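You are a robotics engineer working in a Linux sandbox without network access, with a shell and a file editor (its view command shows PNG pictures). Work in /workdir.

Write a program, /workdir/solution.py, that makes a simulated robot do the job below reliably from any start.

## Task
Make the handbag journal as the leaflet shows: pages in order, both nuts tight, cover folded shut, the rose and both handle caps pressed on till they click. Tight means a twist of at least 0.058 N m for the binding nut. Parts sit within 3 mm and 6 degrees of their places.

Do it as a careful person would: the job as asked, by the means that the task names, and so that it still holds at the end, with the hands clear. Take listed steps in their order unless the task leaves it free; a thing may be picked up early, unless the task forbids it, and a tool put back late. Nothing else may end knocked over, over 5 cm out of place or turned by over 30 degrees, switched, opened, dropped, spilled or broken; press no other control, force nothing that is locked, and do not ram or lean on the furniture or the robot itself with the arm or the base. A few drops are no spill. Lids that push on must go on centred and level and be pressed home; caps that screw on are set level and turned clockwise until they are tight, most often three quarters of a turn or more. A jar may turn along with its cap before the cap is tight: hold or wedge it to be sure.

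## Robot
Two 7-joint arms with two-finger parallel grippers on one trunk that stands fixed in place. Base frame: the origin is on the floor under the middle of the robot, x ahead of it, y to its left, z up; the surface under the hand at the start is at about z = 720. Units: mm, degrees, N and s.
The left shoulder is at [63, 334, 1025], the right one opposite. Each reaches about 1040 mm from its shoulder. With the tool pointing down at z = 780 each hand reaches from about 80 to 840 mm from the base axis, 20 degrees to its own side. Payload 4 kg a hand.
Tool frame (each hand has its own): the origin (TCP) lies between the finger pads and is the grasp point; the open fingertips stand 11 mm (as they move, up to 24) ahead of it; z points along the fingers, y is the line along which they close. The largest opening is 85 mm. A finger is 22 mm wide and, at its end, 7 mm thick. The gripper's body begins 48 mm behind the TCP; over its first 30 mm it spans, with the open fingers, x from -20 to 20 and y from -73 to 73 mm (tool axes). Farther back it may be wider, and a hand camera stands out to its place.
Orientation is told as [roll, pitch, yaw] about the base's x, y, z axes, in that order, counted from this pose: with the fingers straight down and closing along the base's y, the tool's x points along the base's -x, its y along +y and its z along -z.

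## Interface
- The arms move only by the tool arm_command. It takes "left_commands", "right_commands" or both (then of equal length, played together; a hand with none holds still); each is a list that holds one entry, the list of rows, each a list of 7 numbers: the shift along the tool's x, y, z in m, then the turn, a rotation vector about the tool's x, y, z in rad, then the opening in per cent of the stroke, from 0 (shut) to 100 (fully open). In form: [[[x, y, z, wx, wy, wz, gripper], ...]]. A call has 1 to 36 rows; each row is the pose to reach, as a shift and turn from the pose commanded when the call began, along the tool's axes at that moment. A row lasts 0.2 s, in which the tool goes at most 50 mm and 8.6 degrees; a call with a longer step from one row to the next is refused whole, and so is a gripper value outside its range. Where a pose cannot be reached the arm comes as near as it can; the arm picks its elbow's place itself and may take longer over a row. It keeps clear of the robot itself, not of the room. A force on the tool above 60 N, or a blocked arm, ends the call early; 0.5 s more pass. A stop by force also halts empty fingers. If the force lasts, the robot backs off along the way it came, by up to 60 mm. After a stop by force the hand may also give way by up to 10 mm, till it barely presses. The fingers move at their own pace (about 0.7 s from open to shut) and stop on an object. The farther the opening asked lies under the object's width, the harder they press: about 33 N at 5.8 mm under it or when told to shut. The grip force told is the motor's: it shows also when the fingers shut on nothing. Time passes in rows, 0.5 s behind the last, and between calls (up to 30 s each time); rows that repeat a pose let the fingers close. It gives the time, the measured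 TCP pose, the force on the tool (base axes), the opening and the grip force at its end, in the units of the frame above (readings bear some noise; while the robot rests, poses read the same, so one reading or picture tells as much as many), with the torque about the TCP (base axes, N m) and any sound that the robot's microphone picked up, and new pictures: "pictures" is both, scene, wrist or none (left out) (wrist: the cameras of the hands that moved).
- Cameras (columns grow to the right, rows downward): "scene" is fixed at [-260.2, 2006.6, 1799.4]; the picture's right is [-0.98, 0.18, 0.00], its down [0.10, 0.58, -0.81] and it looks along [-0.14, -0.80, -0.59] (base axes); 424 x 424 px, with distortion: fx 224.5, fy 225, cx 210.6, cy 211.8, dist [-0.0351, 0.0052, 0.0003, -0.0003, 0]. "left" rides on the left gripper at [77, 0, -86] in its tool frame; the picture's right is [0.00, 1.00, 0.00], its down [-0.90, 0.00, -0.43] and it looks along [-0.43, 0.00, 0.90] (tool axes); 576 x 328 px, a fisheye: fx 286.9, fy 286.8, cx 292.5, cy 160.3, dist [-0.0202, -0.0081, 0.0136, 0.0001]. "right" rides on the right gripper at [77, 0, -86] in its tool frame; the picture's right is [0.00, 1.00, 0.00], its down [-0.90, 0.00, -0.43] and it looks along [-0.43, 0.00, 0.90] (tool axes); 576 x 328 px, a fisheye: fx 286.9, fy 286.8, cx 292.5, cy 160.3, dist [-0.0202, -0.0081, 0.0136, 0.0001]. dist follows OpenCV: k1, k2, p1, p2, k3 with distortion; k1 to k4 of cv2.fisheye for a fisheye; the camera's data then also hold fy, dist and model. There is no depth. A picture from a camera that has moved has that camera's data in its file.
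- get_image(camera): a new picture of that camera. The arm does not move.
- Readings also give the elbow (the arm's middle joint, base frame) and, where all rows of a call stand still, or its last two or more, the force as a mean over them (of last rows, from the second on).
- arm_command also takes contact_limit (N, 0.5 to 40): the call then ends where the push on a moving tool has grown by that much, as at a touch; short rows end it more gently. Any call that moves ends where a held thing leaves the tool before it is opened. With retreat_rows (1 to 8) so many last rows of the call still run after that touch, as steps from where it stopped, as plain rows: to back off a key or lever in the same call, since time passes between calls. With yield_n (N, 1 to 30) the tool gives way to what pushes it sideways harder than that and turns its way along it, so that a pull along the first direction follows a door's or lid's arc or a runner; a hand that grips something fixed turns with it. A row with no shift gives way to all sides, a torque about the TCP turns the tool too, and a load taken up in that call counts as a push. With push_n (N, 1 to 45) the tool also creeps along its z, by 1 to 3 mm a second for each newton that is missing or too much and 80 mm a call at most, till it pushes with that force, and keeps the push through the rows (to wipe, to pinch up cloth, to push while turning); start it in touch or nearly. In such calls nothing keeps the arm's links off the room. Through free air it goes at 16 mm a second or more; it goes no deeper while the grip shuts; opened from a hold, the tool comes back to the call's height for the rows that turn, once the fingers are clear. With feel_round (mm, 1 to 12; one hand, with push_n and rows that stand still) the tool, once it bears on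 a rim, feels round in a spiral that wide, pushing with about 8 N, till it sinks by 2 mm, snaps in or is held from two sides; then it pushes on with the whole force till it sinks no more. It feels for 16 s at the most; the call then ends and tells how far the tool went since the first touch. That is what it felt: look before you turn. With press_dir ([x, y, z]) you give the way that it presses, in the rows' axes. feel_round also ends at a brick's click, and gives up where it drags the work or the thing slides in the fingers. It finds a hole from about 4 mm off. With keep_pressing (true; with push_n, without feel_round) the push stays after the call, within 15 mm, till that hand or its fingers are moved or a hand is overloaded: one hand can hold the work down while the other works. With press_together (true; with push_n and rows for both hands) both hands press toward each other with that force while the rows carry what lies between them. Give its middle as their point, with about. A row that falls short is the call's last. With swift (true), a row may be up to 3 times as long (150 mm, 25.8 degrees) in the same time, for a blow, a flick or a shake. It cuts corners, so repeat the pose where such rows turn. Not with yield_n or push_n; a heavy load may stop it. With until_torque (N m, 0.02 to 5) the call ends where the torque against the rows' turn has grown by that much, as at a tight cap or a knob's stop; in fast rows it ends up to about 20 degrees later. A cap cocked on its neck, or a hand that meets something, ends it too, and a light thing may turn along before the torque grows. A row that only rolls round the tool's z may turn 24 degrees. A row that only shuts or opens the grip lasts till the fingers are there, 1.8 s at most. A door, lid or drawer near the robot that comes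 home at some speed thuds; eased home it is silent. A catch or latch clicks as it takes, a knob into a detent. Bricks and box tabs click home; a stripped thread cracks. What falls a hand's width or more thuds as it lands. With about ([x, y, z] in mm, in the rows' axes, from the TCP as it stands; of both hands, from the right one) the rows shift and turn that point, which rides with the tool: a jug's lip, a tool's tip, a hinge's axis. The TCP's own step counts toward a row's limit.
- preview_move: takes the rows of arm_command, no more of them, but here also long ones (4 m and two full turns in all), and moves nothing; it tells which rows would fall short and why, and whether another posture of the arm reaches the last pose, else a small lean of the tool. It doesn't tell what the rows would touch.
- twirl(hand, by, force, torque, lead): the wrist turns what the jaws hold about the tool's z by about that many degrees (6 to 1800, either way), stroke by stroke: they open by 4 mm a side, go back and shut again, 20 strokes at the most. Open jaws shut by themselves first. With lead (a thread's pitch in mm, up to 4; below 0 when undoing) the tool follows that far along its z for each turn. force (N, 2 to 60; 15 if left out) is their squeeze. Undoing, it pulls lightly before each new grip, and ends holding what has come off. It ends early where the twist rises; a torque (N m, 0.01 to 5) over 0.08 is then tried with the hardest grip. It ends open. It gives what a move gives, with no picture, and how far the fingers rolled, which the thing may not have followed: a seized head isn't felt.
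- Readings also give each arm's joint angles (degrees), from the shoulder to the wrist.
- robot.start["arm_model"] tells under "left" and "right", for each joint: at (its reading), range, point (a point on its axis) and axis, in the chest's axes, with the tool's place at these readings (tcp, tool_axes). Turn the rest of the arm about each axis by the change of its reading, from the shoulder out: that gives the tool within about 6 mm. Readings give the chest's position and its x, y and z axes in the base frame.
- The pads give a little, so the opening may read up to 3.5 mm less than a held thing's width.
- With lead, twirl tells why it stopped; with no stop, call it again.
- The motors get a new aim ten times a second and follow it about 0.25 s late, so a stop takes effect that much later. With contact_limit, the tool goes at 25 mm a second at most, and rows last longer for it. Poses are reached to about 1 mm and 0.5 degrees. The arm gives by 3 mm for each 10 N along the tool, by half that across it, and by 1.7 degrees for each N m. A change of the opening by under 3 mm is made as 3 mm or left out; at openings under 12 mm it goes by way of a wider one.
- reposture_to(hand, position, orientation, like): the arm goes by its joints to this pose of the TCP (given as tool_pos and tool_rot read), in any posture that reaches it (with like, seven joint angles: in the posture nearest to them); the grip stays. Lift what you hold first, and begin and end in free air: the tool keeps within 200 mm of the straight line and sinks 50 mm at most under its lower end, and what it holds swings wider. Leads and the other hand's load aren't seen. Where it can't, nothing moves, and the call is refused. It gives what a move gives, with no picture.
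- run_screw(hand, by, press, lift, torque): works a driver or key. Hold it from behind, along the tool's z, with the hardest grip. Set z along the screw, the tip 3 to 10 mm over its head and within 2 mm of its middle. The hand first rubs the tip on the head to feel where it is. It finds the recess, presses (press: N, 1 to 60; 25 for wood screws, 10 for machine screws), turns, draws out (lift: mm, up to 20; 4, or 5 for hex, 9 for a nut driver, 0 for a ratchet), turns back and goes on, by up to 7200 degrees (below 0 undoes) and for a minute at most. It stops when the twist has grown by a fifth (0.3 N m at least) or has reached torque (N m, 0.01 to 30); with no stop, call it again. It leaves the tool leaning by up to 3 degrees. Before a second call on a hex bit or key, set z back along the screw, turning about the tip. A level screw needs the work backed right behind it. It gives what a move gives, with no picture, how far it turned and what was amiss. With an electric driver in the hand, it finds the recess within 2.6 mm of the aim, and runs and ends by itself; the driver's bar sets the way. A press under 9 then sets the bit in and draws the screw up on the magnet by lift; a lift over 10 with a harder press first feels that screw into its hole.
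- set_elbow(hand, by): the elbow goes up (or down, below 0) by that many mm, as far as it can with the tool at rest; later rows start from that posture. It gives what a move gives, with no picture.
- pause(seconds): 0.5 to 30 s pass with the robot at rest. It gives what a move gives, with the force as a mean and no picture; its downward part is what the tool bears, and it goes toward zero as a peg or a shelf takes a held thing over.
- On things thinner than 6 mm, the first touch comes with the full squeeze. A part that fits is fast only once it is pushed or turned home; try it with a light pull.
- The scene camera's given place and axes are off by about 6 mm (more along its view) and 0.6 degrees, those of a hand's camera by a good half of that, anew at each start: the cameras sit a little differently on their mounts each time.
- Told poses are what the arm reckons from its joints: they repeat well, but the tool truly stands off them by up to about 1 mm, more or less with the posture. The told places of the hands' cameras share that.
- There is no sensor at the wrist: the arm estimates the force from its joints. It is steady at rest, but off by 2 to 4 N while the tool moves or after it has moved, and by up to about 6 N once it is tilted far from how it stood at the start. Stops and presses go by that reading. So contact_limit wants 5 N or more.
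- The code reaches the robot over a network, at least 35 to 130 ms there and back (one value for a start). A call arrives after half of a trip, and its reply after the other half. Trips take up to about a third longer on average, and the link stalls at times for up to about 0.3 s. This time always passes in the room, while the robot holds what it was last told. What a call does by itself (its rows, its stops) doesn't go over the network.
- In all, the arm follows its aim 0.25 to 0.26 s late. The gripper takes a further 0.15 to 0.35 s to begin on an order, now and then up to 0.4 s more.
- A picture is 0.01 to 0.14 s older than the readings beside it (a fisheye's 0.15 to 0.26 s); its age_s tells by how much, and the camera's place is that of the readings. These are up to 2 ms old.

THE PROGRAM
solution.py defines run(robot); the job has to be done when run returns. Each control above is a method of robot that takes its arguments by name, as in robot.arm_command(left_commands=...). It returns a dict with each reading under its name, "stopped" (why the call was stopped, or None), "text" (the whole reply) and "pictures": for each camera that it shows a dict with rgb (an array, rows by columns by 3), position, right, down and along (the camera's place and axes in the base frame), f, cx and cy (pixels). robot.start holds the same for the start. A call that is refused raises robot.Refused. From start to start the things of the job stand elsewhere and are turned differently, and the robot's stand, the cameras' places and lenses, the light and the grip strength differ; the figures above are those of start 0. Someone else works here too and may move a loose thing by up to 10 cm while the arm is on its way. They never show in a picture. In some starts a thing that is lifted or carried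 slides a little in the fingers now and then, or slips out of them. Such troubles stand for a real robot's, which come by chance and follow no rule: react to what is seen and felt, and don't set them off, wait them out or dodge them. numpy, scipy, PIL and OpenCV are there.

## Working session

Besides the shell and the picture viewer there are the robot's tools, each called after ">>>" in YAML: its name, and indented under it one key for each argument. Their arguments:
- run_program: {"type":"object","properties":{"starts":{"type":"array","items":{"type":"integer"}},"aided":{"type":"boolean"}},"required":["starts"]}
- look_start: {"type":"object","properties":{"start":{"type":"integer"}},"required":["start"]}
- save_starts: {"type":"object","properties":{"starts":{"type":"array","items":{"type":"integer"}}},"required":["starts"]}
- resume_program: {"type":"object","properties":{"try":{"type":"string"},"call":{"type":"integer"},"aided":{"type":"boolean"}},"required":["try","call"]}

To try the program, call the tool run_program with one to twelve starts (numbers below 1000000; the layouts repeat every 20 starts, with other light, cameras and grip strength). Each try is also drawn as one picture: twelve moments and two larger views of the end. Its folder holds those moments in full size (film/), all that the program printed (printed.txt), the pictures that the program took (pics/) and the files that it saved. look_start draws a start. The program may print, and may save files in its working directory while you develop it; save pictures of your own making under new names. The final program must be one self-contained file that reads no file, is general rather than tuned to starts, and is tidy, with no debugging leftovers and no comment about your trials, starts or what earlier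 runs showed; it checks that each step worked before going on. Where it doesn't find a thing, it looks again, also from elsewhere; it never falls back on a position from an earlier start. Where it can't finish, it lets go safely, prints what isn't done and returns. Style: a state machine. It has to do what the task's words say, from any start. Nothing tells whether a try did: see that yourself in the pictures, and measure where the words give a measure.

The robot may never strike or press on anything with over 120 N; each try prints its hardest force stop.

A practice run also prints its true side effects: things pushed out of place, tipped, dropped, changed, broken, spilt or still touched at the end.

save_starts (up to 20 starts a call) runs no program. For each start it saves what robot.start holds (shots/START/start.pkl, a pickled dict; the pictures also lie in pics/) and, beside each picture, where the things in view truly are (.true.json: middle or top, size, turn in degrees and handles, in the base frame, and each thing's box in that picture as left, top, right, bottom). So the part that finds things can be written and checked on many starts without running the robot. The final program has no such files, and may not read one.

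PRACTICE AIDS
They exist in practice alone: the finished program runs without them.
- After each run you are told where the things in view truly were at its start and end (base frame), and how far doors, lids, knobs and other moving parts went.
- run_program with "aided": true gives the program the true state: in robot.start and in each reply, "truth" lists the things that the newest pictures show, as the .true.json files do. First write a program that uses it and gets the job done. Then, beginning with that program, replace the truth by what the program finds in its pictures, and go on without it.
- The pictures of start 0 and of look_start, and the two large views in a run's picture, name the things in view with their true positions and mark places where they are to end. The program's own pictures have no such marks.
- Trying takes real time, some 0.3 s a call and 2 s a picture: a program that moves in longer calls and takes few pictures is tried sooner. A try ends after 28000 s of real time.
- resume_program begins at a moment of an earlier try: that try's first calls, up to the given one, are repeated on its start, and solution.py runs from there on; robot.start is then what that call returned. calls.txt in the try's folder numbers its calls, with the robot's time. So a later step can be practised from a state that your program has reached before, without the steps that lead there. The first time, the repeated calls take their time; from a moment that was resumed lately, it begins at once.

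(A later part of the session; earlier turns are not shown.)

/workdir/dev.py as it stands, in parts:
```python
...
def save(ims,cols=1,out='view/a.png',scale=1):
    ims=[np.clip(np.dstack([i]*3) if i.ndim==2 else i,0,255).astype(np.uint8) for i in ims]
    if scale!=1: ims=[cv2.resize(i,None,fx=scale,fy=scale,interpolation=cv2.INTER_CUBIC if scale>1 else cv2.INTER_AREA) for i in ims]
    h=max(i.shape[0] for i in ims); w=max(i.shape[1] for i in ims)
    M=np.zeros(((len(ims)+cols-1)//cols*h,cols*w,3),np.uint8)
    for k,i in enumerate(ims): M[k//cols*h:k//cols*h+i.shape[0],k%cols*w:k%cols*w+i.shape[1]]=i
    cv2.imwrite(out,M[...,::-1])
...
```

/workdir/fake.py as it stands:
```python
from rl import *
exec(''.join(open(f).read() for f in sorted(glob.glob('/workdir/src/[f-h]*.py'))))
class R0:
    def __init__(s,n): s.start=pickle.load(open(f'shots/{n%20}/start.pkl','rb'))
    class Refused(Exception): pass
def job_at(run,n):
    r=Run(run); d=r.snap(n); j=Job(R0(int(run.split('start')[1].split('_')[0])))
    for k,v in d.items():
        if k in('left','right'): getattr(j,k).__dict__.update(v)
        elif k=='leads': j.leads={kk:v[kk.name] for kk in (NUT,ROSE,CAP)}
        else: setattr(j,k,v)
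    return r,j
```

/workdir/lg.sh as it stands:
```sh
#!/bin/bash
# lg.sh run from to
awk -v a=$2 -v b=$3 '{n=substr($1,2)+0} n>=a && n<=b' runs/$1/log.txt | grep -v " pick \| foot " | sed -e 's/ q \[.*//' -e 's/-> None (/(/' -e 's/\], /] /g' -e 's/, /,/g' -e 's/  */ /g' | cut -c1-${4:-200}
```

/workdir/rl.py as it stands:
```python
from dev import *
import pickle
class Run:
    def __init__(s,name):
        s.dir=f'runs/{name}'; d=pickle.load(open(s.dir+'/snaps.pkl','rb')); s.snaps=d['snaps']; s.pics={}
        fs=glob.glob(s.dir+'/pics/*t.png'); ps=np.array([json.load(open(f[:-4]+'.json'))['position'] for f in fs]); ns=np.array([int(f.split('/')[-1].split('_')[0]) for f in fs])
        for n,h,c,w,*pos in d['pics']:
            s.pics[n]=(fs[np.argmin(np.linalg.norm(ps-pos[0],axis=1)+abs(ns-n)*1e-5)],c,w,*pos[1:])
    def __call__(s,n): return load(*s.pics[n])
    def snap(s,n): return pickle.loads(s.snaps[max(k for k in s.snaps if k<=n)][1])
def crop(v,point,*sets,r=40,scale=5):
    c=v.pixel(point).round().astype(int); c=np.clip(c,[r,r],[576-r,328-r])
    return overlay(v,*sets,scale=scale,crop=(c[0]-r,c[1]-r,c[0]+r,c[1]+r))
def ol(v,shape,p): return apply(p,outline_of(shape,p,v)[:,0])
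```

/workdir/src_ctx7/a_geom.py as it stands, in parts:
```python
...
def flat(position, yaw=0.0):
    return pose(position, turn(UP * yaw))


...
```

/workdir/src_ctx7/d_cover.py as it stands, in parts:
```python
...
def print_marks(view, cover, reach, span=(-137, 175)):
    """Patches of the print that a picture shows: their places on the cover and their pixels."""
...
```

>>> run_program:
  starts: [11,18,28,29,32,37,39,21,23,30]

```text
start 11: the program ran to its end; ended at 1015 s after 479 calls; force stops 0; side effects: none; picture: runs/026_start11/film.png
truly, at the start (base frame, mm): journal cover middle [552.0, 64.0, 749.0], turned 71.0 degrees; board page middle [386.0, -105.0, 735.0], turned -88.0 degrees; board page middle [392.0, -290.0, 735.0], turned -88.0 degrees; board page middle [381.0, 80.0, 735.0], turned -88.0 degrees; board page middle [389.0, -197.0, 735.0], turned -88.0 degrees; board page middle [384.0, -12.0, 735.0], turned -88.0 degrees; bead handle middle [545.0, -259.0, 736.0], turned 145.0 degrees; binding nut middle [478.0, 222.0, 730.0], turned 143.0 degrees; binding nut middle [592.0, 230.0, 730.0], turned -149.0 degrees; rose button middle [377.0, 251.0, 732.0], turned 136.0 degrees; handle cap middle [357.0, -437.0, 732.0], turned -165.0 degrees; handle cap middle [314.0, -392.0, 726.0], turned -94.0 degrees; pressing block middle [551.0, -104.0, 730.0], turned -88.0 degrees; journal cover front panel middle [511.0, -53.0, 738.0], turned to -0.5 degrees (shut 90.0, open 0.0); project board middle [481.0, -102.0, 723.0], turned -88.0 degrees; journal cover spine middle [531.0, 3.0, 735.0], turned to 0.0 degrees (shut 90.0, open 0.0)
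truly, at the end (base frame, mm): journal cover middle [561.0, -125.0, 753.0], turned -82.0 degrees; bead handle middle [571.0, -206.0, 739.0], turned -82.0 degrees; rose button middle [564.0, -146.0, 769.0], turned -156.0 degrees; handle cap middle [498.0, -167.0, 748.0], turned 87.0 degrees; handle rest middle [541.0, -416.0, 730.0], turned -88.0 degrees; journal cover top strip middle [568.0, -176.0, 749.0], turned to 86.2 degrees (shut 90.0, open 0.0); journal cover flap middle [564.0, -149.0, 763.0], turned to 93.1 degrees (shut 90.0, open 0.0); page rest middle [387.0, -109.0, 730.0], turned -88.0 degrees
truly, parts that move: journal cover front panel turns from 90 (shut) to 0 (open) degrees: -0.5 at the start, -0.5 to 95.9 on the way, 88.1 at the end; journal cover spine turns from 90 (shut) to 0 (open) degrees: 0 at the start, 0 to 101.9 on the way, 91.6 at the end; journal cover flap turns from 90 (shut) to 0 (open) degrees: 1.3 at the start, -0 to 100.4 on the way, 93.1 at the end; journal cover top strip turns from 90 (shut) to 0 (open) degrees: 2.8 at the start, -0.1 to 97.6 on the way, 86.2 at the end
SURVEY@0 SEAT_COVE@4 SEAT_COVE@19 SEAT_COVE@37 CALIBRATE@39 SEAT_COVE@66 CALIBRATE@67 STACK_PAG@67 STACK_PAG@84 STACK_PAG@100 STACK_PAG@116 STACK_PAG@132 STACK_PAG@148 MAKE_ROOM@148 FOLD_FRON@158 FOLD_FLAP@189 PRESS_ROS@207 LAY_HANDL@232 LAY_HANDL@247 PRESS_CAP@249 PRESS_CAP@280 Trouble while pressing the caps on: the cap is not where it was
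PRESS_CAP@372 PRESS_CAP@468 CHECK@468 The journal is finished.
end 479 1015.4 real 2377

start 18: the program ran to its end; ended at 924 s after 443 calls; force stops 0; side effects: none; picture: runs/026_start18/film.png
truly, at the start (base frame, mm): journal cover middle [635.0, 137.0, 753.0], turned 108.0 degrees; board page middle [480.0, 30.0, 735.0], turned -90.0 degrees; board page middle [480.0, -155.0, 735.0], turned -90.0 degrees; board page middle [480.0, 215.0, 735.0], turned -90.0 degrees; board page middle [480.0, -63.0, 735.0], turned -90.0 degrees; board page middle [480.0, 122.0, 735.0], turned -90.0 degrees; bead handle middle [667.0, -220.0, 735.0], turned 136.0 degrees; binding nut middle [611.0, 369.0, 730.0], turned 34.0 degrees; binding nut middle [695.0, 314.0, 730.0], turned -58.0 degrees; rose button middle [515.0, 373.0, 732.0], turned -138.0 degrees; handle cap middle [540.0, -217.0, 732.0], turned 176.0 degrees; handle cap middle [513.0, -370.0, 726.0], turned -175.0 degrees; journal cover flap middle [602.0, 239.0, 734.0], turned to -0.0 degrees (shut 90.0, open 0.0); journal cover top strip middle [615.0, 199.0, 735.0], turned to -0.1 degrees (shut 90.0, open 0.0); page rest middle [480.0, 26.0, 730.0], turned -90.0 degrees; handle rest middle [625.0, -286.0, 730.0], turned -90.0 degrees
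truly, at the end (base frame, mm): bead handle middle [663.0, -94.0, 739.0], turned -76.0 degrees; binding nut middle [612.0, 369.0, 730.0], turned 34.0 degrees; binding nut middle [696.0, 314.0, 730.0], turned -58.0 degrees; handle rest middle [626.0, -286.0, 730.0], turned -90.0 degrees; journal cover flap middle [650.0, -39.0, 763.0], turned to 93.1 degrees (shut 90.0, open 0.0); journal cover front panel middle [643.0, -10.0, 761.0], turned to 89.3 degrees (shut 90.0, open 0.0); project board middle [576.0, 30.0, 723.0], turned -90.0 degrees; page rest middle [481.0, 26.0, 730.0], turned -90.0 degrees; journal cover spine middle [632.0, 35.0, 748.0], turned to 90.3 degrees (shut 90.0, open 0.0); pressing block middle [652.0, 26.0, 730.0], turned -89.0 degrees; handbag journal leaflet middle [883.0, -86.0, 853.0], turned -90.0 degrees
truly, parts that move: journal cover flap turns from 90 (shut) to 0 (open) degrees: -0 at the start, -0 to 100.2 on the way, 93.1 at the end; journal cover top strip turns from 90 (shut) to 0 (open) degrees: -0.1 at the start, -0.1 to 103.5 on the way, 86.3 at the end; journal cover spine turns from 90 (shut) to 0 (open) degrees: -0.1 at the start, -0.1 to 101.8 on the way, 90.3 at the end; journal cover front panel turns from 90 (shut) to 0 (open) degrees: -0 at the start, -0 to 99 on the way, 89.3 at the end
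SURVEY@0 SEAT_COVE@3 SEAT_COVE@19 CALIBRATE@21 SEAT_COVE@48 CALIBRATE@49 STACK_PAG@49 STACK_PAG@66 STACK_PAG@82 STACK_PAG@98 STACK_PAG@114 STACK_PAG@130 MAKE_ROOM@130 MAKE_ROOM@151 FOLD_FRON@161 FOLD_FLAP@192 Trouble while folding the flap: the flap does not lie shut over the clasp post
FOLD_FLAP@210 PRESS_ROS@227 LAY_HANDL@252 LAY_HANDL@267 PRESS_CAP@269 PRESS_CAP@294 Trouble while pressing the caps on: the cap did not click
PRESS_CAP@357 Trouble while pressing the caps on: the cap is not where it was
PRESS_CAP@427 Trouble while pressing the caps on: the cap is not where it was
end 443 923.9 real 2427
QUIT

start 28: the program ran to its end; ended at 233 s after 129 calls; force stops 0; side effects: none; picture: runs/026_start28/film.png
truly, at the start (base frame, mm): journal cover middle [546.0, -7.0, 753.0], turned -91.0 degrees; board page middle [381.0, 16.0, 735.0], turned -91.0 degrees; board page middle [379.0, -169.0, 735.0], turned -91.0 degrees; board page middle [384.0, 201.0, 735.0], turned -91.0 degrees; board page middle [380.0, -76.0, 735.0], turned -91.0 degrees; board page middle [382.0, 109.0, 735.0], turned -91.0 degrees; bead handle middle [584.0, -339.0, 734.0], turned 88.0 degrees; binding nut middle [464.0, 348.0, 730.0], turned 134.0 degrees; binding nut middle [575.0, 341.0, 730.0], turned 16.0 degrees; rose button middle [509.0, 352.0, 732.0], turned 39.0 degrees; handle cap middle [374.0, -295.0, 732.0], turned 97.0 degrees; handle cap middle [391.0, -348.0, 732.0], turned 165.0 degrees; handle rest middle [522.0, -302.0, 730.0], turned -91.0 degrees; journal cover flap middle [544.0, -114.0, 735.0], turned to -0.0 degrees (shut 90.0, open 0.0); journal cover top strip middle [545.0, -72.0, 735.0], turned to -0.0 degrees (shut 90.0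, open 0.0); journal cover front panel middle [547.0, 116.0, 735.0], turned to -0.0 degrees (shut 90.0, open 0.0)
truly, at the end (base frame, mm): journal cover middle [531.0, -77.0, 753.0], turned -93.0 degrees; board page middle [379.0, -169.0, 735.0], turned -91.0 degrees; board page middle [379.0, -169.0, 738.0], turned -91.0 degrees; board page middle [535.0, 6.0, 737.0], turned -94.0 degrees; board page middle [536.0, 6.0, 740.0], turned -93.0 degrees; board page middle [380.0, 109.0, 735.0], turned -90.0 degrees; bead handle middle [584.0, -339.0, 734.0], turned 88.0 degrees; binding nut middle [464.0, 348.0, 730.0], turned 134.0 degrees; rose button middle [509.0, 352.0, 732.0], turned 39.0 degrees; handle cap middle [374.0, -295.0, 732.0], turned 97.0 degrees; handle cap middle [391.0, -348.0, 732.0], turned 165.0 degrees; page rest middle [381.0, 12.0, 730.0], turned -91.0 degrees; project board middle [476.0, 15.0, 723.0], turned -91.0 degrees; journal cover front panel middle [538.0, 46.0, 735.0], turned to 0.0 degrees (shut 90.0, open 0.0); journal cover spine middle [535.0, -13.0, 735.0], turned to -0.0 degrees (shut 90.0, open 0.0); pressing block middle [546.0, 10.0, 730.0], turned -91.0 degrees
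truly, parts that move: journal cover flap turns from 90 (shut) to 0 (open) degrees: -0 at the start, -0 to -0 on the way, -0 at the end; journal cover top strip turns from 90 (shut) to 0 (open) degrees: -0 at the start, -0 to 0.1 on the way, 0 at the end; journal cover front panel turns from 90 (shut) to 0 (open) degrees: -0 at the start, -0 to -0 on the way, 0 at the end; journal cover spine turns from 90 (shut) to 0 (open) degrees: 0 at the start, 0 to 0 on the way, -0 at the end
SURVEY@0 SEAT_COVE@2 CALIBRATE@3 SEAT_COVE@30 CALIBRATE@31 STACK_PAG@31 Trouble while stacking the pages: the fingers did not close on the part
STACK_PAG@41 STACK_PAG@59 Trouble while stacking the pages: the yellow page did not go over the posts
STACK_PAG@76 STACK_PAG@82 STACK_PAG@101 STACK_PAG@120 Trouble while stacking the pages: the left arm stopped: stopped in row 3 (left hand): the held thing left the tool; the commanded pose is now the measured one
end 129 233.3 real 352
QUIT

start 29: the program ran to its end; ended at 1018 s after 478 calls; force stops 0; side effects: none; picture: runs/026_start29/film.png
truly, at the start (base frame, mm): journal cover middle [604.0, 58.0, 753.0], turned -90.0 degrees; board page middle [439.0, 80.0, 735.0], turned -90.0 degrees; board page middle [438.0, -105.0, 735.0], turned -90.0 degrees; board page middle [441.0, 265.0, 735.0], turned -90.0 degrees; board page middle [439.0, -12.0, 735.0], turned -90.0 degrees; board page middle [440.0, 173.0, 735.0], turned -90.0 degrees; bead handle middle [654.0, -300.0, 729.0], turned 153.0 degrees; binding nut middle [382.0, 380.0, 730.0], turned 115.0 degrees; binding nut middle [657.0, 403.0, 730.0], turned -100.0 degrees; rose button middle [567.0, 434.0, 732.0], turned -138.0 degrees; handle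 cap middle [350.0, -234.0, 726.0], turned 125.0 degrees; handle cap middle [480.0, -292.0, 732.0], turned -50.0 degrees; journal cover flap middle [603.0, -49.0, 735.0], turned to -0.0 degrees (shut 90.0, open 0.0); journal cover top strip middle [604.0, -7.0, 735.0], turned to -0.0 degrees (shut 90.0, open 0.0); handle rest middle [582.0, -237.0, 730.0], turned -90.0 degrees; pressing block middle [604.0, 74.0, 730.0], turned -90.0 degrees
truly, at the end (base frame, mm): journal cover middle [610.0, 60.0, 752.0], turned -89.0 degrees; rose button middle [611.0, 38.0, 769.0], turned -48.0 degrees; handle rest middle [583.0, -237.0, 730.0], turned -90.0 degrees
truly, parts that move: journal cover flap turns from 90 (shut) to 0 (open) degrees: -0 at the start, -0.1 to 94.2 on the way, 93.1 at the end; journal cover top strip turns from 90 (shut) to 0 (open) degrees: -0 at the start, -0.3 to 100.8 on the way, 86.3 at the end; journal cover front panel turns from 90 (shut) to 0 (open) degrees: -0 at the start, -0.1 to 98.4 on the way, 90.5 at the end; journal cover spine turns from 90 (shut) to 0 (open) degrees: 0 at the start, 0 to 98 on the way, 89.1 at the end
SURVEY@0 SEAT_COVE@2 CALIBRATE@3 SEAT_COVE@30 CALIBRATE@31 STACK_PAG@31 STACK_PAG@48 STACK_PAG@64 STACK_PAG@80 STACK_PAG@96 Trouble while stacking the pages: the left arm stopped: stopped in row 4 (left hand): the held thing left the tool; the commanded pose is now the measured one
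STACK_PAG@106 Trouble while stacking the pages: the pink page does not lie on the stack
STACK_PAG@113 STACK_PAG@129 SET_NUTS@129 SET_NUTS@151 Trouble while setting the nuts on their posts: the nut is not where it was
SET_NUTS@165 SET_NUTS@188 TIGHTEN_N@188 TIGHTEN_N@242 TIGHTEN_N@292 MAKE_ROOM@292 FOLD_FRON@305 FOLD_FLAP@335 PRESS_ROS@353 Trouble while pressing the rose on: the rose did not go on its post
PRESS_ROS@375 Trouble while pressing the rose on: the rose did not click
PRESS_ROS@381 LAY_HANDL@405 LAY_HANDL@420 PRESS_CAP@422 PRESS_CAP@443 PRESS_CAP@467 CHECK@467 The journal is finished.
end 478 1017.7 real 3103

start 32: the program ran to its end; ended at 130 s after 52 calls; force stops 0; side effects: none; picture: runs/026_start32/film.png
truly, at the start (base frame, mm): journal cover middle [549.0, 59.0, 753.0], turned -90.0 degrees; board page middle [384.0, 80.0, 735.0], turned -90.0 degrees; board page middle [384.0, -105.0, 735.0], turned -90.0 degrees; board page middle [384.0, 265.0, 735.0], turned -90.0 degrees; board page middle [384.0, -13.0, 735.0], turned -90.0 degrees; board page middle [384.0, 172.0, 735.0], turned -90.0 degrees; bead handle middle [558.0, -201.0, 736.0], turned -133.0 degrees; binding nut middle [486.0, 293.0, 730.0], turned 105.0 degrees; binding nut middle [537.0, 264.0, 730.0], turned -71.0 degrees; rose button middle [355.0, 370.0, 732.0], turned -109.0 degrees; handle cap middle [364.0, -304.0, 732.0], turned -136.0 degrees; handle cap middle [434.0, -154.0, 732.0], turned 49.0 degrees; journal cover front panel middle [549.0, 182.0, 735.0], turned to -0.0 degrees (shut 90.0, open 0.0); journal cover spine middle [549.0, 123.0, 735.0], turned to 0.0 degrees (shut 90.0, open 0.0); journal cover flap middle [549.0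, -48.0, 735.0], turned to -0.0 degrees (shut 90.0, open 0.0); handbag journal leaflet middle [791.0, 174.0, 853.0], turned -94.0 degrees
truly, at the end (base frame, mm): journal cover middle [549.0, 59.0, 753.0], turned -90.0 degrees; board page middle [384.0, 80.0, 735.0], turned -90.0 degrees; board page middle [384.0, -105.0, 735.0], turned -90.0 degrees; board page middle [384.0, 265.0, 735.0], turned -90.0 degrees; board page middle [384.0, -13.0, 735.0], turned -90.0 degrees; board page middle [384.0, 172.0, 735.0], turned -90.0 degrees; bead handle middle [558.0, -201.0, 736.0], turned -133.0 degrees; binding nut middle [486.0, 293.0, 730.0], turned 105.0 degrees; binding nut middle [537.0, 264.0, 730.0], turned -71.0 degrees; rose button middle [355.0, 370.0, 732.0], turned -109.0 degrees; handle cap middle [364.0, -304.0, 732.0], turned -136.0 degrees; handle cap middle [434.0, -154.0, 732.0], turned 49.0 degrees; pressing block middle [549.0, 76.0, 730.0], turned -90.0 degrees; journal cover spine middle [549.0, 123.0, 735.0], turned to 0.0 degrees (shut 90.0, open 0.0); journal cover top strip middle [549.0, -6.0, 735.0], turned to 0.0 degrees (shut 90.0, open 0.0); project board middle [479.0, 80.0, 723.0], turned -90.0 degrees
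truly, parts that move: journal cover front panel turns from 90 (shut) to 0 (open) degrees: -0 at the start, -0 to -0 on the way, -0 at the end; journal cover spine turns from 90 (shut) to 0 (open) degrees: 0 at the start, 0 to 0 on the way, 0 at the end; journal cover flap turns from 90 (shut) to 0 (open) degrees: -0 at the start, -0 to -0 on the way, -0 at the end; journal cover top strip turns from 90 (shut) to 0 (open) degrees: -0 at the start, -0 to -0 on the way, 0 at the end
SURVEY@0 SEAT_COVE@3 CALIBRATE@4 Trouble while measuring the cameras against the cover: the cover's print was not found in all pictures
SEAT_COVE@18 CALIBRATE@21 Trouble while measuring the cameras against the cover: the cover's print was not found in all pictures
SEAT_COVE@35 CALIBRATE@38 Trouble while measuring the cameras against the cover: the cover's print was not found in all pictures
end 52 129.1 real 162
QUIT

start 37: the program ran to its end; ended at 1027 s after 465 calls; force stops 0; side effects: none; picture: runs/026_start37/film.png
truly, at the start (base frame, mm): journal cover middle [607.0, 16.0, 753.0], turned -90.0 degrees; board page middle [442.0, 38.0, 735.0], turned -90.0 degrees; board page middle [441.0, -147.0, 735.0], turned -90.0 degrees; board page middle [444.0, 223.0, 735.0], turned -90.0 degrees; board page middle [442.0, -54.0, 735.0], turned -90.0 degrees; board page middle [443.0, 131.0, 735.0], turned -90.0 degrees; bead handle middle [600.0, -265.0, 735.0], turned 6.0 degrees; binding nut middle [479.0, 346.0, 730.0], turned -75.0 degrees; binding nut middle [659.0, 263.0, 730.0], turned 100.0 degrees; rose button middle [418.0, 379.0, 732.0], turned 102.0 degrees; handle cap middle [378.0, -227.0, 732.0], turned 143.0 degrees; handle cap middle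 [443.0, -230.0, 732.0], turned -173.0 degrees; journal cover front panel middle [608.0, 139.0, 735.0], turned to -0.0 degrees (shut 90.0, open 0.0); journal cover spine middle [608.0, 80.0, 735.0], turned to 0.0 degrees (shut 90.0, open 0.0); journal cover flap middle [606.0, -91.0, 735.0], turned to -0.0 degrees (shut 90.0, open 0.0); handle rest middle [585.0, -279.0, 730.0], turned -90.0 degrees
truly, at the end (base frame, mm): journal cover middle [608.0, 9.0, 752.0], turned -86.0 degrees; bead handle middle [615.0, -72.0, 739.0], turned -85.0 degrees; rose button middle [610.0, -13.0, 769.0], turned -164.0 degrees; handle rest middle [586.0, -279.0, 730.0], turned -90.0 degrees
truly, parts that move: journal cover front panel turns from 90 (shut) to 0 (open) degrees: -0 at the start, -0.1 to 98.5 on the way, 90.1 at the end; journal cover spine turns from 90 (shut) to 0 (open) degrees: 0 at the start, 0 to 97.6 on the way, 89.5 at the end; journal cover flap turns from 90 (shut) to 0 (open) degrees: -0 at the start, -0.1 to 99 on the way, 93.1 at the end; journal cover top strip turns from 90 (shut) to 0 (open) degrees: -0 at the start, -0.1 to 102 on the way, 86.2 at the end
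SURVEY@0 SEAT_COVE@2 CALIBRATE@3 SEAT_COVE@30 CALIBRATE@31 STACK_PAG@31 STACK_PAG@48 STACK_PAG@64 STACK_PAG@80 STACK_PAG@96 STACK_PAG@112 SET_NUTS@112 SET_NUTS@134 SET_NUTS@158 TIGHTEN_N@158 TIGHTEN_N@212 TIGHTEN_N@262 MAKE_ROOM@262 MAKE_ROOM@286 FOLD_FRON@296 FOLD_FLAP@327 Trouble while folding the flap: the flap does not lie shut over the clasp post
FOLD_FLAP@345 PRESS_ROS@362 LAY_HANDL@387 LAY_HANDL@402 PRESS_CAP@404 PRESS_CAP@426 PRESS_CAP@454 CHECK@454 The journal is finished.
end 465 1026.9 real 3124

start 39: the program ran to its end; ended at 917 s after 426 calls; force stops 0; side effects: none; picture: runs/026_start39/film.png
truly, at the start (base frame, mm): journal cover middle [596.0, 47.0, 753.0], turned -91.0 degrees; board page middle [431.0, 70.0, 735.0], turned -91.0 degrees; board page middle [429.0, -115.0, 735.0], turned -91.0 degrees; board page middle [433.0, 255.0, 735.0], turned -91.0 degrees; board page middle [430.0, -23.0, 735.0], turned -91.0 degrees; board page middle [432.0, 162.0, 735.0], turned -91.0 degrees; bead handle middle [630.0, -251.0, 735.0], turned -161.0 degrees; binding nut middle [554.0, 371.0, 730.0], turned 5.0 degrees; binding nut middle [631.0, 258.0, 730.0], turned 72.0 degrees; rose button middle [468.0, 433.0, 732.0], turned 99.0 degrees; handle cap middle [416.0, -250.0, 732.0], turned -107.0 degrees; handle cap middle [378.0, -271.0, 732.0], turned 74.0 degrees; journal cover front panel middle [597.0, 170.0, 735.0], turned to -0.0 degrees (shut 90.0, open 0.0); handle rest middle [573.0, -248.0, 730.0], turned -91.0 degrees; journal cover flap middle [595.0, -60.0, 735.0], turned to -0.0 degrees (shut 90.0, open 0.0); journal cover top strip middle [595.0, -18.0, 735.0], turned to -0.0 degrees (shut 90.0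, open 0.0)
truly, at the end (base frame, mm): journal cover middle [601.0, 48.0, 752.0], turned -89.0 degrees; bead handle middle [603.0, -34.0, 739.0], turned -89.0 degrees; rose button middle [602.0, 26.0, 769.0], turned 160.0 degrees; handle rest middle [574.0, -248.0, 730.0], turned -90.0 degrees
truly, parts that move: journal cover front panel turns from 90 (shut) to 0 (open) degrees: -0 at the start, -0.1 to 95.3 on the way, 87.4 at the end; journal cover flap turns from 90 (shut) to 0 (open) degrees: -0 at the start, -0.1 to 99.1 on the way, 93.1 at the end; journal cover top strip turns from 90 (shut) to 0 (open) degrees: -0 at the start, -0.1 to 95.8 on the way, 86.2 at the end; journal cover spine turns from 90 (shut) to 0 (open) degrees: 0 at the start, 0 to 100 on the way, 92.3 at the end
SURVEY@0 SEAT_COVE@2 CALIBRATE@3 SEAT_COVE@30 CALIBRATE@31 STACK_PAG@31 STACK_PAG@48 STACK_PAG@64 STACK_PAG@80 STACK_PAG@96 STACK_PAG@112 SET_NUTS@112 SET_NUTS@135 SET_NUTS@156 TIGHTEN_N@156 TIGHTEN_N@210 TIGHTEN_N@260 MAKE_ROOM@260 FOLD_FRON@272 FOLD_FLAP@303 PRESS_ROS@321 LAY_HANDL@346 LAY_HANDL@361 PRESS_CAP@363 PRESS_CAP@394 PRESS_CAP@415 CHECK@415 The journal is finished.
end 426 916.7 real 2934

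start 21: the program ran to its end; ended at 367 s after 187 calls; force stops 0; side effects: none; picture: runs/026_start21/film.png
truly, at the start (base frame, mm): journal cover middle [593.0, 350.0, 749.0], turned 80.0 degrees; board page middle [437.0, 194.0, 735.0], turned -90.0 degrees; board page middle [436.0, 9.0, 735.0], turned -90.0 degrees; board page middle [438.0, 379.0, 735.0], turned -90.0 degrees; board page middle [437.0, 101.0, 735.0], turned -90.0 degrees; board page middle [438.0, 286.0, 735.0], turned -90.0 degrees; bead handle middle [580.0, -165.0, 733.0], turned -59.0 degrees; binding nut middle [525.0, 474.0, 730.0], turned 47.0 degrees; binding nut middle [658.0, 515.0, 730.0], turned 75.0 degrees; rose button middle [379.0, 491.0, 732.0], turned 118.0 degrees; handle cap middle [527.0, 14.0, 732.0], turned 103.0 degrees; handle cap middle [407.0, -104.0, 732.0], turned 50.0 degrees; page rest middle [437.0, 190.0, 730.0], turned -90.0 degrees; project board middle [532.0, 193.0, 723.0], turned -90.0 degrees; journal cover front panel middle [572.0, 228.0, 739.0], turned to -0.4 degrees (shut 90.0, open 0.0); pressing block middle [602.0, 189.0, 730.0], turned -90.0 degrees
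truly, at the end (base frame, mm): journal cover middle [608.0, 171.0, 753.0], turned -90.0 degrees; board page middle [608.0, 191.0, 743.0], turned -90.0 degrees; board page middle [608.0, 192.0, 749.0], turned -90.0 degrees; bead handle middle [580.0, -165.0, 733.0], turned -59.0 degrees; binding nut middle [495.0, 501.0, 730.0], turned 69.0 degrees; binding nut middle [658.0, 515.0, 730.0], turned 75.0 degrees; rose button middle [379.0, 491.0, 732.0], turned 118.0 degrees; handle cap middle [407.0, -104.0, 732.0], turned 50.0 degrees; journal cover front panel middle [609.0, 294.0, 735.0], turned to -0.2 degrees (shut 90.0, open 0.0); journal cover spine middle [608.0, 235.0, 735.0], turned to 0.2 degrees (shut 90.0, open 0.0); project board middle [532.0, 193.0, 723.0], turned -90.0 degrees; page rest middle [437.0, 190.0, 730.0], turned -90.0 degrees; pressing block middle [603.0, 189.0, 730.0], turned -90.0 degrees; journal cover top strip middle [608.0, 106.0, 735.0], turned to 0.9 degrees (shut 90.0, open 0.0); journal cover flap middle [608.0, 64.0, 736.0], turned to 1.2 degrees (shut 90.0, open 0.0)
truly, parts that move: journal cover front panel turns from 90 (shut) to 0 (open) degrees: -0.4 at the start, -0.4 to -0.2 on the way, -0.2 at the end; journal cover flap turns from 90 (shut) to 0 (open) degrees: 1.3 at the start, 1.2 to 1.3 on the way, 1.2 at the end; journal cover top strip turns from 90 (shut) to 0 (open) degrees: 2.7 at the start, 0.9 to 2.7 on the way, 0.9 at the end; journal cover spine turns from 90 (shut) to 0 (open) degrees: -0.9 at the start, -0.9 to 0.2 on the way, 0.2 at the end
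SURVEY@0 SEAT_COVE@4 SEAT_COVE@19 CALIBRATE@20 SEAT_COVE@47 CALIBRATE@48 STACK_PAG@48 Trouble while stacking the pages: the left arm stopped: stopped in row 3 (left hand): the held thing left the tool; the commanded pose is now the measured one
STACK_PAG@58 STACK_PAG@60 Trouble while stacking the pages: the yellow page does not lie on the stack
STACK_PAG@81 STACK_PAG@98 STACK_PAG@114 STACK_PAG@130 STACK_PAG@146 SET_NUTS@146 Trouble while setting the nuts on their posts: the left arm stopped: stopped in row 3 (left hand): the held thing left the tool; the commanded pose is now the measured one
SET_NUTS@163 Trouble while setting the nuts on their posts: the nut does not sit on its post
SET_NUTS@167 Trouble while setting the nuts on their posts: the left arm stopped: stopped in row 3 (left hand): the held thing left the tool; the commanded pose is now the measured one
end 187 366.4 real 553
QUIT

start 23: the program ran to its end; ended at 867 s after 396 calls; force stops 0; side effects: none; picture: runs/026_start23/film.png
truly, at the start (base frame, mm): journal cover middle [494.0, 73.0, 753.0], turned 93.0 degrees; board page middle [337.0, 118.0, 735.0], turned -90.0 degrees; board page middle [336.0, -67.0, 735.0], turned -90.0 degrees; board page middle [338.0, 303.0, 735.0], turned -90.0 degrees; board page middle [337.0, 25.0, 735.0], turned -90.0 degrees; board page middle [337.0, 210.0, 735.0], turned -90.0 degrees; bead handle middle [546.0, -192.0, 734.0], turned 120.0 degrees; binding nut middle [351.0, 355.0, 730.0], turned -61.0 degrees; binding nut middle [565.0, 413.0, 730.0], turned -40.0 degrees; rose button middle [396.0, 466.0, 732.0], turned 75.0 degrees; handle cap middle [344.0, -192.0, 732.0], turned -135.0 degrees; handle cap middle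 [289.0, -219.0, 732.0], turned -174.0 degrees; journal cover spine middle [497.0, 9.0, 735.0], turned to -0.0 degrees (shut 90.0, open 0.0); journal cover front panel middle [500.0, -50.0, 734.0], turned to -0.1 degrees (shut 90.0, open 0.0); page rest middle [337.0, 114.0, 730.0], turned -90.0 degrees; project board middle [432.0, 118.0, 723.0], turned -90.0 degrees
truly, at the end (base frame, mm): journal cover middle [441.0, 128.0, 752.0], turned -122.0 degrees; bead handle middle [528.0, -185.0, 735.0], turned 100.0 degrees; rose button middle [429.0, 109.0, 769.0], turned 121.0 degrees; pressing block middle [506.0, 112.0, 730.0], turned -90.0 degrees; journal cover flap middle [428.0, 108.0, 763.0], turned to 91.6 degrees (shut 90.0, open 0.0); journal cover top strip middle [413.0, 84.0, 748.0], turned to 87.8 degrees (shut 90.0, open 0.0); journal cover front panel middle [443.0, 132.0, 761.0], turned to 88.9 degrees (shut 90.0, open 0.0); project board middle [432.0, 118.0, 723.0], turned -90.0 degrees; journal cover spine middle [468.0, 171.0, 747.0], turned to 90.7 degrees (shut 90.0, open 0.0); handle rest middle [480.0, -199.0, 730.0], turned -91.0 degrees; page rest middle [337.0, 114.0, 730.0], turned -90.0 degrees; handbag journal leaflet middle [722.0, 162.0, 853.0], turned -93.0 degrees
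truly, parts that move: journal cover spine turns from 90 (shut) to 0 (open) degrees: -0 at the start, -0 to 97 on the way, 90.7 at the end; journal cover front panel turns from 90 (shut) to 0 (open) degrees: -0.1 at the start, -0.2 to 95.5 on the way, 88.9 at the end; journal cover flap turns from 90 (shut) to 0 (open) degrees: 0 at the start, -0.1 to 99.2 on the way, 91.6 at the end; journal cover top strip turns from 90 (shut) to 0 (open) degrees: 0 at the start, -0.1 to 97.6 on the way, 87.8 at the end
SURVEY@0 SEAT_COVE@2 SEAT_COVE@17 CALIBRATE@18 SEAT_COVE@45 CALIBRATE@46 STACK_PAG@46 STACK_PAG@63 STACK_PAG@79 STACK_PAG@95 STACK_PAG@111 STACK_PAG@127 SET_NUTS@127 SET_NUTS@149 SET_NUTS@174 TIGHTEN_N@174 TIGHTEN_N@228 TIGHTEN_N@278 MAKE_ROOM@278 FOLD_FRON@290 FOLD_FLAP@320 PRESS_ROS@338 LAY_HANDL@362 Trouble while laying the handle on its pins: the fingers did not close on the part
LAY_HANDL@373 Trouble while laying the handle on its pins: the handle has slid in the fingers
LAY_HANDL@390 Trouble while laying the handle on its pins: the cover is not where it was
end 396 866.9 real 2982
QUIT

start 30: the program ran to its end; ended at 1190 s after 550 calls; force stops 0; side effects: hj cover flap is still touched; picture: runs/026_start30/film.png
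truly, at the start (base frame, mm): journal cover middle [517.0, 242.0, 751.0], turned -88.0 degrees; board page middle [334.0, -8.0, 735.0], turned -90.0 degrees; board page middle [335.0, -193.0, 735.0], turned -90.0 degrees; board page middle [333.0, 177.0, 735.0], turned -90.0 degrees; board page middle [334.0, -100.0, 735.0], turned -90.0 degrees; board page middle [333.0, 85.0, 735.0], turned -90.0 degrees; bead handle middle [513.0, -268.0, 735.0], turned 117.0 degrees; binding nut middle [337.0, 349.0, 730.0], turned -21.0 degrees; rose button middle [347.0, 306.0, 732.0], turned -14.0 degrees; handle cap middle [272.0, -325.0, 732.0], turned 144.0 degrees; handle cap middle [315.0, -259.0, 732.0], turned 119.0 degrees; journal cover front panel middle [512.0, 365.0, 733.0], turned to -0.2 degrees (shut 90.0, open 0.0); handbag journal leaflet middle [747.0, -84.0, 853.0], turned -92.0 degrees; journal cover spine middle [513.0, 306.0, 733.0], turned to -0.2 degrees (shut 90.0, open 0.0); pressing block middle [499.0, -11.0, 730.0], turned -90.0 degrees; project board middle [429.0, -7.0, 723.0], turned -90.0 degrees
truly, at the end (base frame, mm): journal cover middle [500.0, -30.0, 752.0], turned -89.0 degrees; rose button middle [385.0, 173.0, 738.0], turned 147.0 degrees; journal cover top strip middle [501.0, -81.0, 748.0], turned to 86.7 degrees (shut 90.0, open 0.0); journal cover flap middle [501.0, -54.0, 759.0], turned to 99.1 degrees (shut 90.0, open 0.0); journal cover front panel middle [500.0, -26.0, 755.0], turned to 92.3 degrees (shut 90.0, open 0.0); pressing block middle [501.0, -12.0, 730.0], turned -89.0 degrees; project board middle [429.0, -7.0, 723.0], turned -90.0 degrees; journal cover spine middle [500.0, 20.0, 747.0], turned to 94.4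 degrees (shut 90.0, open 0.0); page rest middle [334.0, -11.0, 730.0], turned -90.0 degrees; handbag journal leaflet middle [747.0, -84.0, 853.0], turned -92.0 degrees
truly, parts that move: journal cover front panel turns from 90 (shut) to 0 (open) degrees: -0.2 at the start, -0.2 to 96.5 on the way, 92.3 at the end; journal cover spine turns from 90 (shut) to 0 (open) degrees: -0.2 at the start, -0.2 to 100.1 on the way, 94.4 at the end; journal cover top strip turns from 90 (shut) to 0 (open) degrees: -0.1 at the start, -0.3 to 97.2 on the way, 86.7 at the end; journal cover flap turns from 90 (shut) to 0 (open) degrees: -0 at the start, -0.1 to 99.1 on the way, 99.1 at the end
SURVEY@0 SEAT_COVE@4 SEAT_COVE@20 CALIBRATE@22 SEAT_COVE@49 CALIBRATE@50 STACK_PAG@50 STACK_PAG@67 STACK_PAG@83 STACK_PAG@99 STACK_PAG@115 Trouble while stacking the pages: the left arm stopped: stopped in row 3 (left hand): the held thing left the tool; the commanded pose is now the measured one
STACK_PAG@124 Trouble while stacking the pages: the pink page does not lie on the stack
STACK_PAG@131 STACK_PAG@147 SET_NUTS@147 SET_NUTS@169 Trouble while setting the nuts on their posts: the left arm stopped: stopped in row 3 (left hand): the held thing left the tool; the commanded pose is now the measured one
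SET_NUTS@187 Trouble while setting the nuts on their posts: the nut does not sit on its post
SET_NUTS@191 SET_NUTS@211 TIGHTEN_N@211 TIGHTEN_N@265 TIGHTEN_N@315 MAKE_ROOM@315 MAKE_ROOM@338 FOLD_FRON@348 FOLD_FLAP@379 PRESS_ROS@397 Trouble while pressing the rose on: the left arm stopped: stopped in row 15 (left hand): the held thing left the tool; the commanded pose is now the measured one
PRESS_ROS@413 Trouble while pressing the rose on: the rose did not click
PRESS_ROS@418 Trouble while pressing the rose on: the rose would not stand upright
end 550 1189.7 real 3725
QUIT
```

```bash
cd /workdir && ./lg.sh 026_start32 0 19 230; echo; ./lg.sh 026_start21 48 82 220
```

```text
[0 0s] == SURVEY real 0
[0 0s] spot_cover V0 -> [([542.1,50.4,734.0] 90.0,0.0),0.77]
[0 0s] spot_cover V0 -> [([545.1,48.9,734.0] 90.0,0.0),0.83]
[2 13s] spot_cover V2 -> [([554.7,63.5,734.0] 90.0,0.0),0.9]
[2 13s] fit_cover ['V2'] ([554.7,63.5,734.0] 90.0,0.0) -> ([555.4,62.1,738.3] 89.5,0.3)
[2 13s] spot_block V2 -> [([554.7,79.5,734.0] 89.2,0.0),0.38]
[3 17s] spot_block V3 -> [([554.2,78.3,734.0] 89.2,0.0),0.41]
[3 17s] == SEAT_COVER real 33
[4 19s] spot_cover V4 -> [([555.6,62.4,734.0] 90.0,0.0),0.93]
[4 19s] fit_cover ['V4'] ([555.6,62.4,734.0] 90.0,0.0) -> ([555.3,62.3,738.0] 89.5,0.3)
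[4 19s] == CALIBRATE real 37
[15 47s] right touch ([555.4,72.3,749.6] 0.0,180.0) -> True ([555.5,71.7,758.4] -0.1,179.9) w 0.0 F [-0.5,-0.5,1.3]
[16 48s] calibrate -> None
[16 48s] XX Trouble the cover's print was not found in all pictures
[17 51s] right grip 6.0 ([555.6,71.6,808.1] -0.0,179.9) w 6.1 F [-0.6,-0.6,-0.7]
[18 52s] == SEAT_COVER real 73

[48 131s] spot_cover V48 -> [([608.4,170.4,734.0] 90.0,0.0),1.01]
[48 131s] fit_cover ['V48'] ([608.4,170.4,734.0] 90.0,0.0) -> ([608.2,170.7,735.3] 89.9,0.5)
[48 131s] == CALIBRATE real 185
[48 131s] == STACK_PAGES real 185
[49 135s] spot_pages V49 -> [[2.46,([437.8,104.5,740.2] 89.6,0.0),[212.9199981689453,203.25999450683594,173.4199981689453]] [2.54,([438.3,286.2,737.8] 89.7,0.0),[223.44000244140625,153.08999633789062,160.6999969482422]] 
[50 139s] spot_pages V50 -> [[2.67,([436.7,101.2,738.0] 89.7,0.0),[239.39999389648438,228.4600067138672,194.86000061035156]] [2.55,([436.4,9.6,738.6] 89.6,0.0),[219.75,186.89999389648438,77.80999755859375]] [2.48,([437.7
[52 144s] fit_page V52 ([438.0,194.6,738.3] 89.6,0.0) -> ([437.6,193.9,737.2] 89.6,0.7)
[54 147s] left touch ([397.6,194.1,761.2] -0.4,180.0) ([397.6,194.1,752.2] -0.4,180.0) -> False ([398.2,194.0,752.2] -0.0,179.9) w 66.5 F [0.6,1.6,-0.4]
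[55 148s] left grip 52.0 ([398.2,194.0,752.4] -0.0,179.9) w 53.6 F [0.7,1.4,0.3]
[56 150s] ! arm_command stopped in row 3 (left hand): the held thing left the tool; the commanded pose is now the measured one
[56 150s] XX Trouble the left arm stopped: stopped in row 3 (left hand): the held thing left the tool; the commanded pose is now the measured one
[57 150s] left grip 53.5 ([397.7,194.2,799.8] -0.1,179.8) w 52.4 F [0.6,0.7,-0.1]
[58 152s] == STACK_PAGES real 214
[60 155s] fit_cover ['V60'] ([608.2,170.7,734.9] 89.9,0.0) -> ([608.2,170.9,734.9] 89.8,0.0)
[60 155s] fit_page V60 ([608.3,191.9,737.9] 89.8,0.0) -> ([609.8,193.1,737.3] 91.2,2.7)
[60 155s] == STACK_PAGES real 217
[63 159s] fit_page V63 ([436.4,9.6,738.6] 89.6,0.0) -> ([436.4,8.7,737.3] 89.6,0.7)
[65 163s] left touch ([396.4,9.0,761.3] -0.4,180.0) ([396.4,9.0,752.3] -0.4,180.0) -> False ([396.2,9.1,751.7] -0.6,179.9) w 66.5 F [0.5,2.1,1.2]
[66 164s] left grip 52.0 ([396.2,9.2,752.0] -0.6,179.9) w 53.6 F [0.5,2.1,1.3]
[69 170s] fit_page V69 ([608.9,191.5,768.1] 89.6,0.0) -> ([608.8,191.6,767.9] 89.7,0.3)
[69 170s] fit_cover ['V69'] ([608.2,170.9,734.9] 89.8,0.0) -> ([608.1,171.0,734.9] 89.9,0.0)
[71 174s] left touch ([568.1,192.2,776.9] -0.4,179.7) ([568.1,192.2,758.9] -0.4,179.7) -> False ([567.8,191.7,758.5] -0.6,179.5) w 53.6 F [-0.8,1.6,1.4]
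[72 175s] left grip 63.6 ([567.8,191.7,758.6] -0.6,179.5) w 64.2 F [-0.9,1.5,1.5]
[76 180s] fit_cover ['V76'] ([608.1,171.0,734.9] 89.9,0.0) -> ([608.1,170.5,734.9] 89.7,0.0)
[76 180s] fit_page V76 ([608.2,191.5,740.9] 89.7,0.0) -> ([608.3,191.1,738.6] 89.6,0.1)
[79 185s] fit_cover ['V79'] ([608.1,170.5,734.9] 89.7,0.0) -> ([608.2,170.5,734.9] 89.7,0.0)
[79 185s] fit_page V79 ([608.3,191.5,740.9] 89.7,0.0) -> ([608.2,190.9,738.2] 89.6,0.8)
[79 185s] XX Trouble the yellow page does not lie on the stack
[80 186s] left grip 91.1 ([581.2,224.0,790.3] -50.4,179.8) w 85.1 F [0.1,1.1,1.5]
[81 188s] == STACK_PAGES real 268
[82 190s] spot_pages V82 -> [[2.45,([438.2,285.8,737.5] 89.6,0.0),[239.02999877929688,162.49000549316406,170.1699981689453]] [2.18,([438.6,378.1,736.2] 89.7,0.0),[105.18000030517578,177.89999389648438,126.04000091552734]
```

```bash
cd /workdir && cat dev.py | head -60; cat > t.py <<'EOF'
from fake import *
r=Run('026_start32')
print(sorted(r.pics)[:12])
ns=[n for n in sorted(r.pics) if 4<n<16]
ims=[cv2.resize(np.uint8(r(n).rgb),None,fx=.6,fy=.6,interpolation=cv2.INTER_AREA) for n in ns]
r2=Run('026_start21'); ims+=[cv2.resize(np.uint8(r2(n).rgb),None,fx=.6,fy=.6,interpolation=cv2.INTER_AREA) for n in (60,76)]
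save(ims,3)
views=[r(n) for n in ns[:6]]
cover=flat((555.3,62.3,734),89.5)
for v in views: print(len(print_marks(v,cover,12,(-100,130))[0]))
EOF
python t.py
```

```text
import glob,json,time,sys
exec(''.join(open(f).read() for f in sorted(glob.glob('/workdir/src/[a-e]*.py'))))
np.set_printoptions(suppress=True,linewidth=200,precision=2)
import pickle,re,functools
def campose(d):
    l,_,r=np.linalg.svd([d["right"],d["down"],d["along"]]); return pose(d["position"],(l@r).T)
@functools.lru_cache(None)
def offset(s,h):
    st=pickle.load(open(f'shots/{s}/start.pkl','rb'))
    return (campose(st['pictures'][h])@inverse(CAMERA_MOUNT))[:3,3]-st[h+'_tool_pos']
def load(f,corr=np.zeros(7),width=85.,hand=None):
    d=json.load(open(f[:-4]+'.json')); d['rgb']=cv2.imread(f)[...,::-1].copy()
    if hand is None:
        hand=campose(d)@inverse(CAMERA_MOUNT); m=re.search(r'(?:start|shots/)(\d+)',f)
        if m and int(m[1])<20: hand=moved(hand,-offset(int(m[1]),f[:-4].split('_')[-1]))
    return View(d,hand,width,corr)
def save(ims,cols=1,out='view/a.png',scale=1):
    ims=[np.clip(np.dstack([i]*3) if i.ndim==2 else i,0,255).astype(np.uint8) for i in ims]
    if scale!=1: ims=[cv2.resize(i,None,fx=scale,fy=scale,interpolation=cv2.INTER_CUBIC if scale>1 else cv2.INTER_AREA) for i in ims]
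    h=max(i.shape[0] for i in ims); w=max(i.shape[1] for i in ims)
    M=np.zeros(((len(ims)+cols-1)//cols*h,cols*w,3),np.uint8)
    for k,i in enumerate(ims): M[k//cols*h:k//cols*h+i.shape[0],k%cols*w:k%cols*w+i.shape[1]]=i
    cv2.imwrite(out,M[...,::-1])
def P(m): return None if m is None else (m[:3,3].round(2).tolist(),round(yaw_of(m),2),round(tilt_of(m),2))
def overlay(v,*sets,scale=3,crop=None):
    im=cv2.resize(np.clip(v.rgb,0,255).astype(np.uint8),None,fx=scale,fy=scale,interpolation=cv2.INTER_CUBIC)
    for pts,col in zip(sets,((255,0,0),(0,0,255),(0,200,0),(255,0,255),(0,255,255))):
        for q in v.pixel(np.asarray(pts).reshape(-1,3)): cv2.circle(im,tuple(int(round(x)) for x in (q+.5)*scale-.5),1,col,-1)
    if crop is not None: im=im[crop[1]*scale:crop[3]*scale,crop[0]*scale:crop[2]*scale]
    return im
def pics(run,hand): return sorted(glob.glob(f'runs/{run}/pics/*{hand}.png'))
def toolpose(v): return v.hand
[0, 2, 3, 4, 6, 7, 8, 9, 10, 12, 14, 21]
136
127
83
136
139
106
```

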